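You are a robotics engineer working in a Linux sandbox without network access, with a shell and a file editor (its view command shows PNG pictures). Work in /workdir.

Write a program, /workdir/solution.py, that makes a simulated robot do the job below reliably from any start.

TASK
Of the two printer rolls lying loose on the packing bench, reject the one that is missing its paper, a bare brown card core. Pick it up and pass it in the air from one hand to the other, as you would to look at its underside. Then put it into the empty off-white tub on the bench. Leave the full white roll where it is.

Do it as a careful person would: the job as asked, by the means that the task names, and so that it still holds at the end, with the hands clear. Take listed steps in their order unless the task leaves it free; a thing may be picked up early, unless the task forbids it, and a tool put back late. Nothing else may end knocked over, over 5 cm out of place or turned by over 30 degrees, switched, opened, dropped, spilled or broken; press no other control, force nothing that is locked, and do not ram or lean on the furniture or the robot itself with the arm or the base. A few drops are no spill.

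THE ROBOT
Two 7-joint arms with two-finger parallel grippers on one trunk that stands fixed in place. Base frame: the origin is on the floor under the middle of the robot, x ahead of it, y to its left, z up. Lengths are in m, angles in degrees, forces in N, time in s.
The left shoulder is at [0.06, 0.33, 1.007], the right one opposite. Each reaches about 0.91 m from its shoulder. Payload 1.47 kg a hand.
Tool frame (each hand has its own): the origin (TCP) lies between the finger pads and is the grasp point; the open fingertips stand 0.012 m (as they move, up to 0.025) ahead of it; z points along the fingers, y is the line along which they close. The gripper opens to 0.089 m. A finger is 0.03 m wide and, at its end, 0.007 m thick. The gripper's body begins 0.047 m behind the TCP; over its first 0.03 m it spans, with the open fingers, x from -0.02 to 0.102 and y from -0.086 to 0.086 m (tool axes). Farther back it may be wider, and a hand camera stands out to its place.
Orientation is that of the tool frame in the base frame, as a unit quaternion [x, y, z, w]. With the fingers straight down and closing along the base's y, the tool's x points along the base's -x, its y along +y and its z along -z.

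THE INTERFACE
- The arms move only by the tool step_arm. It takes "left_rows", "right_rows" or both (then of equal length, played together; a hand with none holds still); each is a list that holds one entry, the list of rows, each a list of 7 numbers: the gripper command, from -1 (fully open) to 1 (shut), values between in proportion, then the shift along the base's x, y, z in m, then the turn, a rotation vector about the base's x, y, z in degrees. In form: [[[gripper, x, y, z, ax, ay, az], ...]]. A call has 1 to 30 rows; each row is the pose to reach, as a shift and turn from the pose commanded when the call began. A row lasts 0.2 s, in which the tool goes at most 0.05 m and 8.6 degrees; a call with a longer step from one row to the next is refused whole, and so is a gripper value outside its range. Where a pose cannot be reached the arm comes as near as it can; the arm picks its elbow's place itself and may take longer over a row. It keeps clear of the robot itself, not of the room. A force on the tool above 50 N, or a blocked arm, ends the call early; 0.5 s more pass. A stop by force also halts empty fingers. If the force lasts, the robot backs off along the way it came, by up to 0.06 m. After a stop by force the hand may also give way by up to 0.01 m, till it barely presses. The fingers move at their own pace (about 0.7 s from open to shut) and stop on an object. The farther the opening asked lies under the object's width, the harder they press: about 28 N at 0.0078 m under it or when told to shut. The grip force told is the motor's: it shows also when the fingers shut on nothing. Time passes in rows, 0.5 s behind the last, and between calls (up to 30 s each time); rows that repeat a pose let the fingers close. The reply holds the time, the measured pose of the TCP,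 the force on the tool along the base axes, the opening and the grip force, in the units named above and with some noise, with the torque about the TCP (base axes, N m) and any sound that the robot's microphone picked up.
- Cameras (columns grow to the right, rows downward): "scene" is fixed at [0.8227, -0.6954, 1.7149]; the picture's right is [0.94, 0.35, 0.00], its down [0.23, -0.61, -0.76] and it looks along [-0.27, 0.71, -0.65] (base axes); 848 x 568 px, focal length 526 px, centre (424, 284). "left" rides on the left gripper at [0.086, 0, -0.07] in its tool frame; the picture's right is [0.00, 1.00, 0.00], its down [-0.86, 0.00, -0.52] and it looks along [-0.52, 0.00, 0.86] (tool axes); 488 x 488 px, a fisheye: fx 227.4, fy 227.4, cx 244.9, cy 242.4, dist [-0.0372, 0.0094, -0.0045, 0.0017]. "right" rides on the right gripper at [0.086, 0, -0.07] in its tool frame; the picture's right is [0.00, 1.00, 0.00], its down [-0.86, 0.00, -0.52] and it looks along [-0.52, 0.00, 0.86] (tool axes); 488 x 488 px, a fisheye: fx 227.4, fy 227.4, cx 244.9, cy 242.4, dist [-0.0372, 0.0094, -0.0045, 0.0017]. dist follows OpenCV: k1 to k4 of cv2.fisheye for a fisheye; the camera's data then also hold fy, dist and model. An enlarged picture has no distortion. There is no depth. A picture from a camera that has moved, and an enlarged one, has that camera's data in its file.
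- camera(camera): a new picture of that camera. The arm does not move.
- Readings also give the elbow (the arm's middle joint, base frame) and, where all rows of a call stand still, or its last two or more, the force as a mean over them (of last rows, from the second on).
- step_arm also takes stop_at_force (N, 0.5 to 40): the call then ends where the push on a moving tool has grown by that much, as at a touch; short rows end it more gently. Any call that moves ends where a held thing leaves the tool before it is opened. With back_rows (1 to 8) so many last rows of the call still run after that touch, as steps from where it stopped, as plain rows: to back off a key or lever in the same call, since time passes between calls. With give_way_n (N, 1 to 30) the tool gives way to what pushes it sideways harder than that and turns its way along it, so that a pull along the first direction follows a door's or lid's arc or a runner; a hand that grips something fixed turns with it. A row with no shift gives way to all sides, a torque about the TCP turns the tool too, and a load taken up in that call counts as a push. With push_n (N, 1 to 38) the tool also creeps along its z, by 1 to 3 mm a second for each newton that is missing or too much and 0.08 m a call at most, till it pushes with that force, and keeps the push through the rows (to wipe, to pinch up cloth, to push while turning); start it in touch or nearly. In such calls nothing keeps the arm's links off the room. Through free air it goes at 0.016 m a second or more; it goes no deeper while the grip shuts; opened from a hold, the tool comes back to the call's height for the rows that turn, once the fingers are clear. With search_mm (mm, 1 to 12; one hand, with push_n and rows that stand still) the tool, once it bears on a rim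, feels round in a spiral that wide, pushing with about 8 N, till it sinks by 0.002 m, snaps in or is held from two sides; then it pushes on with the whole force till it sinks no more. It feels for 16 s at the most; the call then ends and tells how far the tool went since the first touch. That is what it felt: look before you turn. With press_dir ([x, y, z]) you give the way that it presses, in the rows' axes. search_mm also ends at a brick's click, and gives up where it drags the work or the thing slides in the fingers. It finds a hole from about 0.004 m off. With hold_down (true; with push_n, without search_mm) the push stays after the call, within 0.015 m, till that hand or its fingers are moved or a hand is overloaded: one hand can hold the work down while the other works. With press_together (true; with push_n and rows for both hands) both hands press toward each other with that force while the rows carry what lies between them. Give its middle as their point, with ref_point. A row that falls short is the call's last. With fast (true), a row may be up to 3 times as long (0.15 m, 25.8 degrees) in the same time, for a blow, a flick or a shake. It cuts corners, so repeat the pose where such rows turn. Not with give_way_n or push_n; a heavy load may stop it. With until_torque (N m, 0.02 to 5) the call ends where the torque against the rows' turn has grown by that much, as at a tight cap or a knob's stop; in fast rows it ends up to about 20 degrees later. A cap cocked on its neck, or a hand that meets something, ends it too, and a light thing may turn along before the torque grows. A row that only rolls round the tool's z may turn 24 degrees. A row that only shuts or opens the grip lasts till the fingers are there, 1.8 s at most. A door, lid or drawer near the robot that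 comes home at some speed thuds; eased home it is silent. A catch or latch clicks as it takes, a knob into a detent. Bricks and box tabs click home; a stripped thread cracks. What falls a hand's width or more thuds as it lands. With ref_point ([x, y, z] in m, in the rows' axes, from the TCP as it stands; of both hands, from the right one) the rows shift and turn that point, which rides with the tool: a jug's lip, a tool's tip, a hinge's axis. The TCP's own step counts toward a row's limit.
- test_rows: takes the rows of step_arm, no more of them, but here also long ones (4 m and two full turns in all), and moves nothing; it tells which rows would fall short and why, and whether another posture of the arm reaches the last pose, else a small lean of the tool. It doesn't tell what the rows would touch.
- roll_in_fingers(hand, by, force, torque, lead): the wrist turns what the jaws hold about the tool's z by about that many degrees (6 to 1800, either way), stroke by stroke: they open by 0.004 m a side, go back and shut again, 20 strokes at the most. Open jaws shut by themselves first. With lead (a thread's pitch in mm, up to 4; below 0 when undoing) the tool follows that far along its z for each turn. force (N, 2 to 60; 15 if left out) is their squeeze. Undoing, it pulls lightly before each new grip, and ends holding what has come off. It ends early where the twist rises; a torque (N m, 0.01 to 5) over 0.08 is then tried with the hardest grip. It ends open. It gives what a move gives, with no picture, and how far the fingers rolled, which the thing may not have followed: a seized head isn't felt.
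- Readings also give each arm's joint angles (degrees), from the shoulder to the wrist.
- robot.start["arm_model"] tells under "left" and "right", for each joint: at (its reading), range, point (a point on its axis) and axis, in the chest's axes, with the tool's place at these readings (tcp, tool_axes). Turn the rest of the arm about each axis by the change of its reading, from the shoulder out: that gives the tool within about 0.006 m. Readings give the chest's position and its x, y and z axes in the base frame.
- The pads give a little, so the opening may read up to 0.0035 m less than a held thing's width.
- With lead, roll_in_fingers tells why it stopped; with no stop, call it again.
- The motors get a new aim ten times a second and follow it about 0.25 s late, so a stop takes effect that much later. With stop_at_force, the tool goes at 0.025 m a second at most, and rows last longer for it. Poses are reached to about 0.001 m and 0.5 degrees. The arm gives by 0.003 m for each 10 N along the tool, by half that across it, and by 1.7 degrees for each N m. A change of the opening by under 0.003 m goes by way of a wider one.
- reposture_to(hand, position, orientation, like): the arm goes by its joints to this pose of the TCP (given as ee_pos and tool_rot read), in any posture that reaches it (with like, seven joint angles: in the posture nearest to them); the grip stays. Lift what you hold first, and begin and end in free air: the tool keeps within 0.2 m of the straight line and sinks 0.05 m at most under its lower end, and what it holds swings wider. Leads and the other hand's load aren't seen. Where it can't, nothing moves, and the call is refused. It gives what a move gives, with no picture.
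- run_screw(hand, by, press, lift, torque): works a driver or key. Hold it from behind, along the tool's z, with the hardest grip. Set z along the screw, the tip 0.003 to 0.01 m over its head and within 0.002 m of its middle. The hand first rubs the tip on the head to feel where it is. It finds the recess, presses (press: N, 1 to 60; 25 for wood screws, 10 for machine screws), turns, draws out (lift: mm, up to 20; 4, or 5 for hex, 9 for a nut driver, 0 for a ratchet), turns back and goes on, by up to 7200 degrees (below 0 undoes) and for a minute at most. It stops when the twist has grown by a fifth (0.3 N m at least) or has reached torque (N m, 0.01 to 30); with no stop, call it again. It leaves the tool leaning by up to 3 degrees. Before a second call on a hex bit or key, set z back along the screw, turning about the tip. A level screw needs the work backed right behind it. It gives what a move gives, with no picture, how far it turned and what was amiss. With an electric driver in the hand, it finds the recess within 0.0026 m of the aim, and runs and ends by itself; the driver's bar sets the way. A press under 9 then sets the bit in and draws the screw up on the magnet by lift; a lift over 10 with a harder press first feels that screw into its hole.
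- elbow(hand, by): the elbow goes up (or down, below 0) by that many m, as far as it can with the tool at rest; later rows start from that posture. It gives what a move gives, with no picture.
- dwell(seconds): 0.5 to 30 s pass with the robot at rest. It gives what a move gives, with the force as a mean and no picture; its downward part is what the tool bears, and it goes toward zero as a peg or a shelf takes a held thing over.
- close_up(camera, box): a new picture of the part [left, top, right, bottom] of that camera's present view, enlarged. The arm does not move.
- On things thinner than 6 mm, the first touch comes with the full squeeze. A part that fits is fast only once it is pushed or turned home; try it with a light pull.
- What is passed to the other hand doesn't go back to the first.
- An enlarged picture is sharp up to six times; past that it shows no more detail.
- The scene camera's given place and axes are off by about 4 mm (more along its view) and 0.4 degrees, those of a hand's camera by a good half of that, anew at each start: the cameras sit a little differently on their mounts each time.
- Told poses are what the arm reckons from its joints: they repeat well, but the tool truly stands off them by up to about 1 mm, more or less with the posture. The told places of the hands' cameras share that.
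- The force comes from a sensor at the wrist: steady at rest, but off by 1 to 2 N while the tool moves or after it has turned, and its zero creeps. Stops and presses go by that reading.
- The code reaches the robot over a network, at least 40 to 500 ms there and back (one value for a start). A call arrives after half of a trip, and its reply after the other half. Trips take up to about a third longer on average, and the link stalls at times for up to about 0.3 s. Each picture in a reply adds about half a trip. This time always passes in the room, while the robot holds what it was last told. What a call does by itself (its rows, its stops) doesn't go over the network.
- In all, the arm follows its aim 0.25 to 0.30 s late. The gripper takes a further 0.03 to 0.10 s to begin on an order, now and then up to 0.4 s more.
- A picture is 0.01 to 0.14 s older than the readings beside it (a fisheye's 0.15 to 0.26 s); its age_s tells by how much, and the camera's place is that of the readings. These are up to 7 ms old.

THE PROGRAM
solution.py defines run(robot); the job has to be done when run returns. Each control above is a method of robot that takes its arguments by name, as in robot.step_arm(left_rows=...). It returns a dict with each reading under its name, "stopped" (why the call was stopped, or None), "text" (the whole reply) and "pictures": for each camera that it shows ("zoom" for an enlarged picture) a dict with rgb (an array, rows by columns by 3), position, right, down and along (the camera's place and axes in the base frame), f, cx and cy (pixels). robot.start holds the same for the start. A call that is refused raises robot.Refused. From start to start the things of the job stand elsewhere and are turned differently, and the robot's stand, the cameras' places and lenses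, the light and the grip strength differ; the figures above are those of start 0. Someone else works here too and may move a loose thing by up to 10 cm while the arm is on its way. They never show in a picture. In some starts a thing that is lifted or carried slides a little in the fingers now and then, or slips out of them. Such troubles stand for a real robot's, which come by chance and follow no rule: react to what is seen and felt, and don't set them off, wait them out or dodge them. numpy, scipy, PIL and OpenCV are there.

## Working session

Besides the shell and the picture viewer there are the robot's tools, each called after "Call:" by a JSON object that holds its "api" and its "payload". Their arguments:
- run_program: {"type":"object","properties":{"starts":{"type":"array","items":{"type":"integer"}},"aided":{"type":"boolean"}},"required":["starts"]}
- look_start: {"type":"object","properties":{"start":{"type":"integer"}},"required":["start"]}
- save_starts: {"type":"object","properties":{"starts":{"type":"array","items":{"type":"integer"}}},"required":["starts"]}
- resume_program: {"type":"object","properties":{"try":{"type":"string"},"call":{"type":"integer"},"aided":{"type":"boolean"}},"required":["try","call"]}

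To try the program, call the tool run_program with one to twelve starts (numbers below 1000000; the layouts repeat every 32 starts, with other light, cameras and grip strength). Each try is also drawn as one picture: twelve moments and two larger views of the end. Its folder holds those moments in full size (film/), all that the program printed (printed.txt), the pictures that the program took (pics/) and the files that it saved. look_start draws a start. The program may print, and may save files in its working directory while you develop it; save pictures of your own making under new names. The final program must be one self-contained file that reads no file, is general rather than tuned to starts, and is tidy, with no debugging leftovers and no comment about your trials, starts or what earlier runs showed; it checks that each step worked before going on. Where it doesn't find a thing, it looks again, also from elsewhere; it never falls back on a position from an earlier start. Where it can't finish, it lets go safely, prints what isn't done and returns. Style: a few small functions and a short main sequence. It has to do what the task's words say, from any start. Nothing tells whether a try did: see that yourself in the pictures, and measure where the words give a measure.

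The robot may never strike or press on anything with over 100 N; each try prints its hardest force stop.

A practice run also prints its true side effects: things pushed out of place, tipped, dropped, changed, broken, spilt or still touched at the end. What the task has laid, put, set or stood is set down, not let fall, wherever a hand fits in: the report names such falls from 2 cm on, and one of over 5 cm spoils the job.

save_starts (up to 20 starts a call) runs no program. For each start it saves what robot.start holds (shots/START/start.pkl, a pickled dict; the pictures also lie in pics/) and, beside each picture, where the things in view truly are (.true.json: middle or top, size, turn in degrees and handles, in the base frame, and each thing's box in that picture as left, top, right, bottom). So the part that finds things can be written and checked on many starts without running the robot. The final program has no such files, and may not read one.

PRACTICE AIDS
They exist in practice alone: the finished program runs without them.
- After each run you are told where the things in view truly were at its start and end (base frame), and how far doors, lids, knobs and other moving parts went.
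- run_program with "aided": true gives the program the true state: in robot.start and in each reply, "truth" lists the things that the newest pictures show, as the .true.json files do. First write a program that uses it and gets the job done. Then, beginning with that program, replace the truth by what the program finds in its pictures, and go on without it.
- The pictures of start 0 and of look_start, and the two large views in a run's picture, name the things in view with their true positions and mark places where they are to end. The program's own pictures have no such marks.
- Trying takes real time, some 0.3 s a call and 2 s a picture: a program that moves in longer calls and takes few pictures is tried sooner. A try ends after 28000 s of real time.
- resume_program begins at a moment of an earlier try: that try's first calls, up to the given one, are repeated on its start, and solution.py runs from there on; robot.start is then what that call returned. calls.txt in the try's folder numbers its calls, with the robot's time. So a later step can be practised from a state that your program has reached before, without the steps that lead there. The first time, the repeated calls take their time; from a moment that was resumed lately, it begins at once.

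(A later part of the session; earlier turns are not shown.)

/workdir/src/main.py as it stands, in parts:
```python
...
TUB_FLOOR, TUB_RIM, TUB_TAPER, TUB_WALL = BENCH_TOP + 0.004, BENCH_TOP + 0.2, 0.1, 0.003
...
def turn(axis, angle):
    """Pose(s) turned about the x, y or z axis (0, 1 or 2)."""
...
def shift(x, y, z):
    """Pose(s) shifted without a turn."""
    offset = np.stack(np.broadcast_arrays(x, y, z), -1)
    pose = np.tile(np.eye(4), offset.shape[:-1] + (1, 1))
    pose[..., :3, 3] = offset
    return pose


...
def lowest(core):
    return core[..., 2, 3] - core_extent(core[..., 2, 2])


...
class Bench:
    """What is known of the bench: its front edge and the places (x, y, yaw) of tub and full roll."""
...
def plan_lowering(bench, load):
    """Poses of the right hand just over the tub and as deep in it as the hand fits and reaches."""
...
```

Call:
{"api": "run_program", "payload": {"starts": [768023,768024,768025,768026,768027,768028,768029,768030,768031,811237,902114,955555]}}

```text
start 768023: the program ran to its end; ended at 118 s after 41 calls; force stops 0; side effects: none; picture: runs/030_start768023/film.png
truly, at the start (base frame, m): spent card core middle [0.767, 0.133, 0.895], turned 116.0 degrees; white tub middle [0.791, -0.232, 0.98], turned -157.0 degrees
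truly, at the end (base frame, m): spent card core middle [0.818, -0.221, 0.936], turned 167.0 degrees; white tub middle [0.791, -0.232, 0.98], turned -157.0 degrees; paper roll middle [0.77, 0.383, 0.92], turned -90.0 degrees
truly, parts that move: print button slides from 0 (shut) to 5 (open) mm: -0 at the start, -0 to -0 on the way, -0 at the end; kitchen scale tare button slides from 0 (shut) to 2 (open) mm: -0 at the start, -0 to -0 on the way, -0 at the end; start button slides from 0 (shut) to 5 (open) mm: -0 at the start, -0 to -0 on the way, -0 at the end; stop button slides from 0 (shut) to 5 (open) mm: -0 at the start, -0 to -0 on the way, -0 at the end; main switch turns from 0 (shut) to 90 (open) degrees: 90 at the start, 90 to 90 on the way, 90 at the end; reset button slides from 0 (shut) to 5 (open) mm: -0 at the start, -0 to -0 on the way, -0 at the end; emergency stop button slides from 0 (shut) to 13 (open) mm: 0 at the start, 0 to 0 on the way, 0 at the end
Done: the core was passed from hand to hand and is in the tub.

start 768024: the program ran to its end; ended at 118 s after 44 calls; force stops 0; side effects: none; picture: runs/030_start768024/film.png
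truly, at the start (base frame, m): spent card core middle [0.725, 0.214, 0.895], turned -90.0 degrees; white tub middle [0.775, 0.011, 0.98], turned 45.0 degrees
truly, at the end (base frame, m): spent card core middle [0.795, 0.035, 0.936], turned -115.0 degrees; white tub middle [0.775, 0.011, 0.98], turned 45.0 degrees; paper roll middle [0.72, 0.414, 0.92], turned -90.0 degrees
truly, parts that move: print button slides from 0 (shut) to 5 (open) mm: -0 at the start, -0 to -0 on the way, -0 at the end; printer lid turns from 0 (shut) to 100 (open) degrees: -0 at the start, -0 to -0 on the way, -0 at the end
Done: the core was passed from hand to hand and is in the tub.

start 768025: the program ran to its end; ended at 136 s after 45 calls; force stops 0; side effects: none; picture: runs/030_start768025/film.png
truly, at the start (base frame, m): spent card core middle [0.776, 0.128, 0.895], turned 120.0 degrees; white tub middle [0.812, -0.308, 0.98], turned -99.0 degrees
truly, at the end (base frame, m): spent card core middle [0.837, -0.331, 0.936], turned -160.0 degrees; white tub middle [0.812, -0.308, 0.98], turned -99.0 degrees; paper roll middle [0.755, 0.25, 0.92], turned -90.0 degrees
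truly, parts that move: print button slides from 0 (shut) to 5 (open) mm: -0 at the start, -0 to -0 on the way, -0 at the end; printer lid turns from 0 (shut) to 100 (open) degrees: -0 at the start, -0 to -0 on the way, -0 at the end; kitchen scale tare button slides from 0 (shut) to 2 (open) mm: -0 at the start, -0 to -0 on the way, -0 at the end; start button slides from 0 (shut) to 5 (open) mm: -0 at the start, -0 to -0 on the way, -0 at the end; main switch turns from 0 (shut) to 90 (open) degrees: 90 at the start, 90 to 90 on the way, 90 at the end; stop button slides from 0 (shut) to 5 (open) mm: -0 at the start, -0 to -0 on the way, -0 at the end; reset button slides from 0 (shut) to 5 (open) mm: -0 at the start, -0 to -0 on the way, -0 at the end; emergency stop button slides from 0 (shut) to 13 (open) mm: 0 at the start, 0 to 0 on the way, 0 at the end
Done: the core was passed from hand to hand and is in the tub.

start 768026: the program ran to its end; ended at 139 s after 44 calls; force stops 0; side effects: none; picture: runs/030_start768026/film.png
truly, at the start (base frame, m): spent card core middle [0.662, 0.273, 0.895], turned -175.0 degrees; white tub middle [0.745, 0.026, 0.98], turned -97.0 degrees
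truly, at the end (base frame, m): spent card core middle [0.759, 0.024, 0.936], turned 115.0 degrees; white tub middle [0.745, 0.026, 0.98], turned -97.0 degrees; paper roll middle [0.67, 0.523, 0.92], turned -90.0 degrees
truly, parts that move: print button slides from 0 (shut) to 5 (open) mm: -0 at the start, -0 to -0 on the way, -0 at the end; kitchen scale tare button slides from 0 (shut) to 2 (open) mm: -0 at the start, -0 to -0 on the way, -0 at the end; printer lid turns from 0 (shut) to 100 (open) degrees: -0 at the start, -0 to -0 on the way, -0 at the end; start button slides from 0 (shut) to 5 (open) mm: -0 at the start, -0 to -0 on the way, -0 at the end; main switch turns from 0 (shut) to 90 (open) degrees: 90 at the start, 90 to 90 on the way, 90 at the end
Done: the core was passed from hand to hand and is in the tub.

start 768027: the program ran to its end; ended at 117 s after 41 calls; force stops 0; side effects: none; picture: runs/030_start768027/film.png
truly, at the start (base frame, m): spent card core middle [0.723, 0.1, 0.895], turned -37.0 degrees; white tub middle [0.681, -0.41, 0.98], turned -57.0 degrees
truly, at the end (base frame, m): spent card core middle [0.674, -0.371, 0.936], turned 79.0 degrees; white tub middle [0.681, -0.41, 0.98], turned -57.0 degrees; paper roll middle [0.734, 0.25, 0.92], turned -90.0 degrees
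truly, parts that move: print button slides from 0 (shut) to 5 (open) mm: -0 at the start, -0 to -0 on the way, -0 at the end; printer lid turns from 0 (shut) to 100 (open) degrees: -0 at the start, -0 to -0 on the way, -0 at the end; kitchen scale tare button slides from 0 (shut) to 2 (open) mm: -0 at the start, -0 to -0 on the way, -0 at the end; start button slides from 0 (shut) to 5 (open) mm: -0 at the start, -0 to -0 on the way, -0 at the end; stop button slides from 0 (shut) to 5 (open) mm: -0 at the start, -0 to -0 on the way, -0 at the end; main switch turns from 0 (shut) to 90 (open) degrees: 90 at the start, 90 to 90 on the way, 90 at the end; reset button slides from 0 (shut) to 5 (open) mm: -0 at the start, -0 to -0 on the way, -0 at the end; emergency stop button slides from 0 (shut) to 13 (open) mm: 0 at the start, 0 to 0 on the way, 0 at the end
Done: the core was passed from hand to hand and is in the tub.

start 768028: the program ran to its end; ended at 127 s after 44 calls; force stops 0; side effects: none; picture: runs/030_start768028/film.png
truly, at the start (base frame, m): spent card core middle [0.613, 0.202, 0.895], turned 64.0 degrees; white tub middle [0.696, -0.226, 0.98], turned -131.0 degrees
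truly, at the end (base frame, m): spent card core middle [0.717, -0.212, 0.936], turned 14.0 degrees; white tub middle [0.696, -0.226, 0.98], turned -131.0 degrees; paper roll middle [0.729, 0.4, 0.92], turned -90.0 degrees
truly, parts that move: print button slides from 0 (shut) to 5 (open) mm: -0 at the start, -0 to -0 on the way, -0 at the end; printer lid turns from 0 (shut) to 100 (open) degrees: -0 at the start, -0 to -0 on the way, -0 at the end; start button slides from 0 (shut) to 5 (open) mm: -0 at the start, -0 to -0 on the way, -0 at the end; main switch turns from 0 (shut) to 90 (open) degrees: 90 at the start, 90 to 90 on the way, 90 at the end; stop button slides from 0 (shut) to 5 (open) mm: -0 at the start, -0 to -0 on the way, -0 at the end; reset button slides from 0 (shut) to 5 (open) mm: -0 at the start, -0 to -0 on the way, -0 at the end
Done: the core was passed from hand to hand and is in the tub.

start 768029: the program ran to its end; ended at 122 s after 40 calls; force stops 0; side effects: none; picture: runs/030_start768029/film.png
truly, at the start (base frame, m): spent card core middle [0.777, 0.28, 0.895], turned 13.0 degrees; white tub middle [0.808, -0.058, 0.98], turned 75.0 degrees
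truly, at the end (base frame, m): spent card core middle [0.796, -0.048, 0.936], turned -60.0 degrees; white tub middle [0.808, -0.058, 0.98], turned 75.0 degrees; paper roll middle [0.82, 0.483, 0.92], turned -90.0 degrees
truly, parts that move: print button slides from 0 (shut) to 5 (open) mm: -0 at the start, -0 to -0 on the way, -0 at the end; kitchen scale tare button slides from 0 (shut) to 2 (open) mm: -0 at the start, -0 to -0 on the way, -0 at the end; start button slides from 0 (shut) to 5 (open) mm: -0 at the start, -0 to -0 on the way, -0 at the end
Done: the core was passed from hand to hand and is in the tub.

start 768030: the program ran to its end; ended at 120 s after 44 calls; force stops 0; side effects: none; picture: runs/030_start768030/film.png
truly, at the start (base frame, m): spent card core middle [0.611, 0.245, 0.895], turned -27.0 degrees; white tub middle [0.73, -0.147, 0.98], turned 131.0 degrees
truly, at the end (base frame, m): spent card core middle [0.757, -0.155, 0.936], turned -9.0 degrees; white tub middle [0.73, -0.147, 0.98], turned 131.0 degrees; paper roll middle [0.67, 0.477, 0.92], turned -90.0 degrees
truly, parts that move: print button slides from 0 (shut) to 5 (open) mm: -0 at the start, -0 to -0 on the way, -0 at the end; printer lid turns from 0 (shut) to 100 (open) degrees: -0 at the start, -0 to -0 on the way, -0 at the end; start button slides from 0 (shut) to 5 (open) mm: -0 at the start, -0 to -0 on the way, -0 at the end; stop button slides from 0 (shut) to 5 (open) mm: -0 at the start, -0 to -0 on the way, -0 at the end; main switch turns from 0 (shut) to 90 (open) degrees: 90 at the start, 90 to 90 on the way, 90 at the end; reset button slides from 0 (shut) to 5 (open) mm: -0 at the start, -0 to -0 on the way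, -0 at the end; emergency stop button slides from 0 (shut) to 13 (open) mm: 0 at the start, 0 to 0 on the way, 0 at the end
Done: the core was passed from hand to hand and is in the tub.

start 768031: the program ran to its end; ended at 115 s after 40 calls; force stops 0; side effects: none; picture: runs/030_start768031/film.png
truly, at the start (base frame, m): spent card core middle [0.628, 0.152, 0.895], turned -143.0 degrees; white tub middle [0.717, -0.012, 0.98], turned -15.0 degrees
truly, at the end (base frame, m): spent card core middle [0.745, -0.013, 0.936], turned -163.0 degrees; white tub middle [0.717, -0.012, 0.98], turned -15.0 degrees; paper roll middle [0.67, 0.411, 0.92], turned -90.0 degrees
truly, parts that move: print button slides from 0 (shut) to 5 (open) mm: -0 at the start, -0 to -0 on the way, -0 at the end; printer lid turns from 0 (shut) to 100 (open) degrees: -0 at the start, -0 to -0 on the way, -0 at the end
Done: the core was passed from hand to hand and is in the tub.

start 811237: the program ran to its end; ended at 122 s after 45 calls; force stops 0; side effects: none; picture: runs/030_start811237/film.png
truly, at the start (base frame, m): spent card core middle [0.834, 0.248, 0.895], turned 151.0 degrees; white tub middle [0.814, -0.004, 0.98], turned -104.0 degrees
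truly, at the end (base frame, m): spent card core middle [0.821, -0.022, 0.932], turned -158.0 degrees; white tub middle [0.857, 0.022, 0.98], turned -104.0 degrees; paper roll middle [0.82, 0.384, 0.92], turned -90.0 degrees
truly, parts that move: print button slides from 0 (shut) to 5 (open) mm: -0 at the start, -0 to -0 on the way, -0 at the end; printer lid turns from 0 (shut) to 100 (open) degrees: -0 at the start, -0 to -0 on the way, -0 at the end; kitchen scale tare button slides from 0 (shut) to 2 (open) mm: -0 at the start, -0 to -0 on the way, -0 at the end
Done: the core was passed from hand to hand and is in the tub.

start 902114: the program ran to its end; ended at 130 s after 45 calls; force stops 0; side effects: none; picture: runs/030_start902114/film.png
truly, at the start (base frame, m): spent card core middle [0.655, 0.206, 0.895], turned 63.0 degrees; white tub middle [0.832, -0.048, 0.98], turned 45.0 degrees
truly, at the end (base frame, m): spent card core middle [0.757, -0.077, 0.936], turned -1.0 degrees; white tub middle [0.744, -0.086, 0.98], turned 45.0 degrees; paper roll middle [0.72, 0.358, 0.92], turned -90.0 degrees
truly, parts that move: print button slides from 0 (shut) to 5 (open) mm: -0 at the start, -0 to -0 on the way, -0 at the end; printer lid turns from 0 (shut) to 100 (open) degrees: -0 at the start, -0 to -0 on the way, -0 at the end
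Done: the core was passed from hand to hand and is in the tub.

start 955555: the program ran to its end; ended at 120 s after 42 calls; force stops 0; side effects: none; picture: runs/030_start955555/film.png
truly, at the start (base frame, m): spent card core middle [0.579, 0.195, 0.895], turned -56.0 degrees; white tub middle [0.582, -0.175, 0.98], turned 78.0 degrees
truly, at the end (base frame, m): spent card core middle [0.59, -0.139, 0.936], turned -34.0 degrees; white tub middle [0.582, -0.175, 0.98], turned 78.0 degrees; paper roll middle [0.654, 0.35, 0.92], turned -90.0 degrees
truly, parts that move: print button slides from 0 (shut) to 5 (open) mm: -0 at the start, -0 to -0 on the way, -0 at the end; kitchen scale tare button slides from 0 (shut) to 2 (open) mm: -0 at the start, -0 to -0 on the way, -0 at the end; printer lid turns from 0 (shut) to 100 (open) degrees: -0 at the start, -0 to -0 on the way, -0 at the end; start button slides from 0 (shut) to 5 (open) mm: -0 at the start, -0 to -0 on the way, -0 at the end; main switch turns from 0 (shut) to 90 (open) degrees: 90 at the start, 90 to 90 on the way, 90 at the end
Done: the core was passed from hand to hand and is in the tub.
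```

View /workdir/runs/030_start811237/film.png

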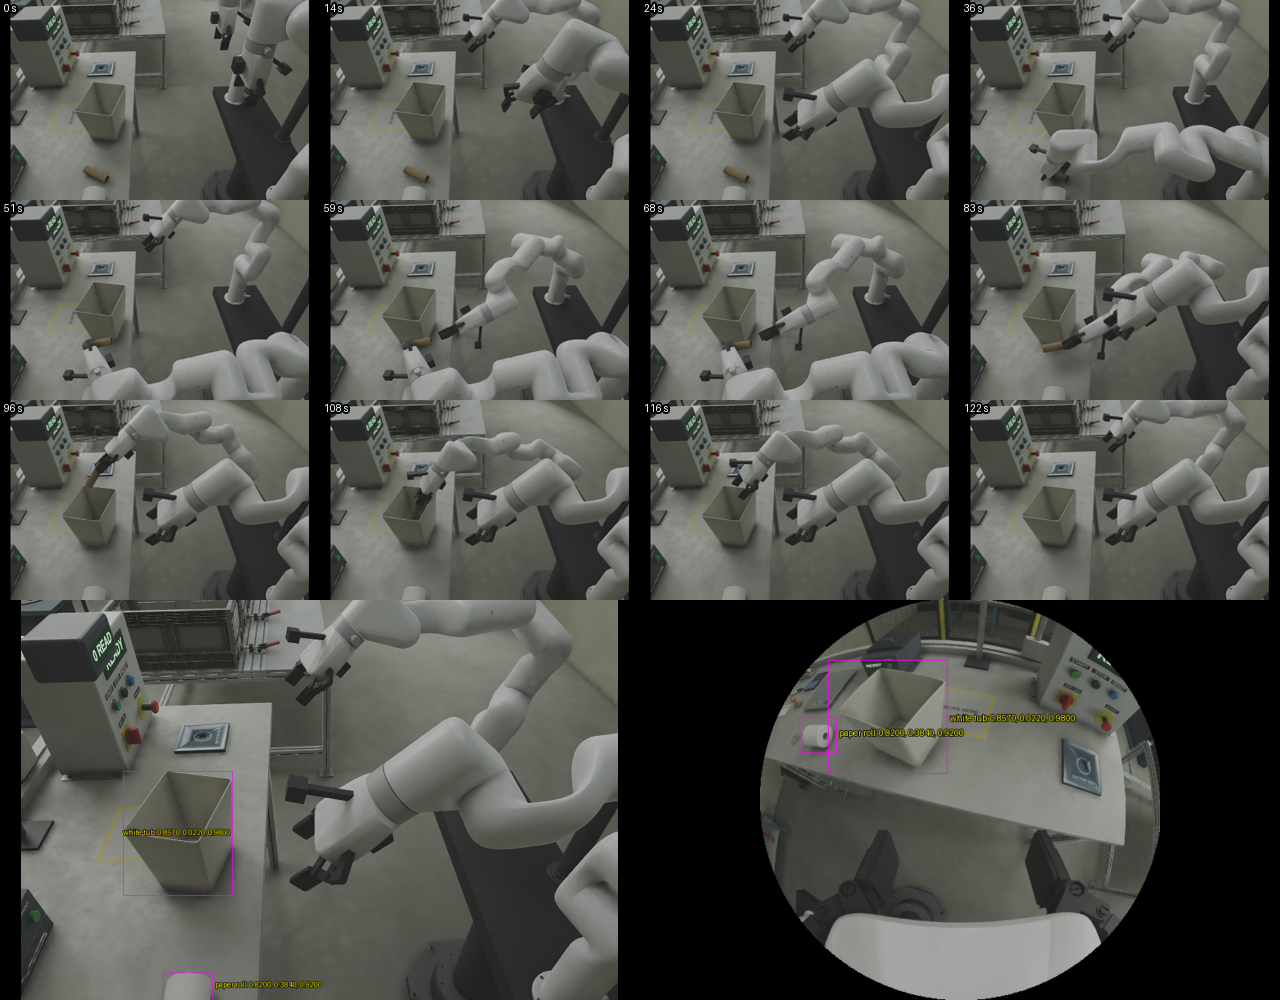

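```bash
cd /workdir && tail -18 runs/030_start811237/calls.txt | tr '\n' ';'; cat > dev/t41.py <<'E'
exec(open('/workdir/dev/rec.py').read())
T={24:(.775,.011,45),25:(.812,-.308,-99),26:(.745,.026,-97),27:(.681,-.41,-57),28:(.696,-.226,-131),29:(.808,-.058,75),30:(.73,-.147,131),31:(.717,-.012,-15)}
for d in glob.glob('shots/*'):
    for t in json.load(open(d+'/pics/000_scene.true.json'))['things'] if (json:=__import__('json')) else []:
        if 'tub' in t['name']: T[int(d[6:])%32]=(*t['centre'][:2],t['yaw'])
T[811237]=(.857,.022,-104); T[902114]=(.744,-.086,45)
load=shift(-0.012,0,0.048)@turn(1,np.radians(-19))
out=[]
for k in sorted(T):
    b=Bench(); x,y,a=T[k]; b.tub=np.array([x,y,np.radians(a)]); b.edge=x-0.1
    e,r=plan_lowering(b,load); out.append('%d:%.1f'%(k,100*(lowest(r@load)-TUB_FLOOR)))
print(' '.join(out))
E
sed -i 's/ if (json:=__import__(.json.)) else \[\]//; 1a import json' dev/t41.py; python3 dev/t41.py
```

```text
28 75.3 s step_arm;29 76.8 s step_arm;30 78.2 s step_arm;31 82.5 s step_arm;32 84.2 s step_arm;33 84.2 s camera;34 95.7 s step_arm;35 95.8 s camera;36 96.0 s camera;37 100.1 s camera;38 107.9 s step_arm;39 109.3 s step_arm;40 111.6 s step_arm;41 113.6 s step_arm;42 115.3 s step_arm;43 115.4 s camera;44 115.5 s camera;45 122.4 s step_arm;0:0.1 1:0.1 2:5.7 3:0.1 4:0.1 5:5.9 6:0.1 7:5.4 8:0.1 9:0.1 10:0.1 11:0.1 12:4.2 13:0.1 14:4.7 15:0.1 16:0.1 17:0.1 18:7.0 19:3.8 20:0.1 21:0.1 22:0.1 23:0.1 24:1.6 25:0.8 26:0.2 27:0.1 28:0.1 29:4.9 30:0.1 31:0.1 811237:8.6 902114:0.1
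```

```bash
cd /workdir && cat > solution.py <<'E'
def run(robot):
    for t in robot.camera(camera="right")["truth"]:
        if "core" in t["name"]:
            print("core before release:", t["centre"], "foot/top", t["foot_top_z"])
E
```

```text
(no output)
```

Call:
{"api": "resume_program", "payload": {"try": "030_start811237", "call": 38, "aided": true}}

```text
start 811237: the program ran to its end; ended at 108 s after 1 calls; force stops 0; side effects: spent core is still touched; picture: runs/031_start811237/film.png
truly, at the start (base frame, m): spent card core middle [0.834, 0.248, 0.895], turned 151.0 degrees; white tub middle [0.814, -0.004, 0.98], turned -104.0 degrees
truly, at the end (base frame, m): spent card core middle [0.844, -0.009, 1.025], turned -164.0 degrees; white tub middle [0.857, 0.022, 0.98], turned -104.0 degrees; paper roll middle [0.82, 0.384, 0.92], turned -90.0 degrees; print button middle [1.134, 0.2, 0.96], slid to -0.0 (shut 0.0, open 0.005)
truly, parts that move: print button slides from 0 (shut) to 5 (open) mm: -0 at the start, -0 to -0 on the way, -0 at the end; printer lid turns from 0 (shut) to 100 (open) degrees: -0 at the start, -0 to -0 on the way, -0 at the end
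core before release: [0.844, -0.009, 1.025] foot/top [0.969, 1.08]
```

```bash
cd /workdir && cp src/main.py solution.py && md5sum solution.py runs/030_start955555/solution.py runs/028_start640027/solution.py && python3 -c "import solution; print('imports ok')" && grep -n "open(\|pickle\|truth\|DBG" solution.py; cat runs/028_*/printed.txt runs/029_*/printed.txt runs/030_*/printed.txt | sort | uniq -c
```

```text
04387747445157c8a4e8eb5b53b29df4  solution.py
04387747445157c8a4e8eb5b53b29df4  runs/030_start955555/solution.py
04387747445157c8a4e8eb5b53b29df4  runs/028_start640027/solution.py
imports ok
     36 Done: the core was passed from hand to hand and is in the tub.
```

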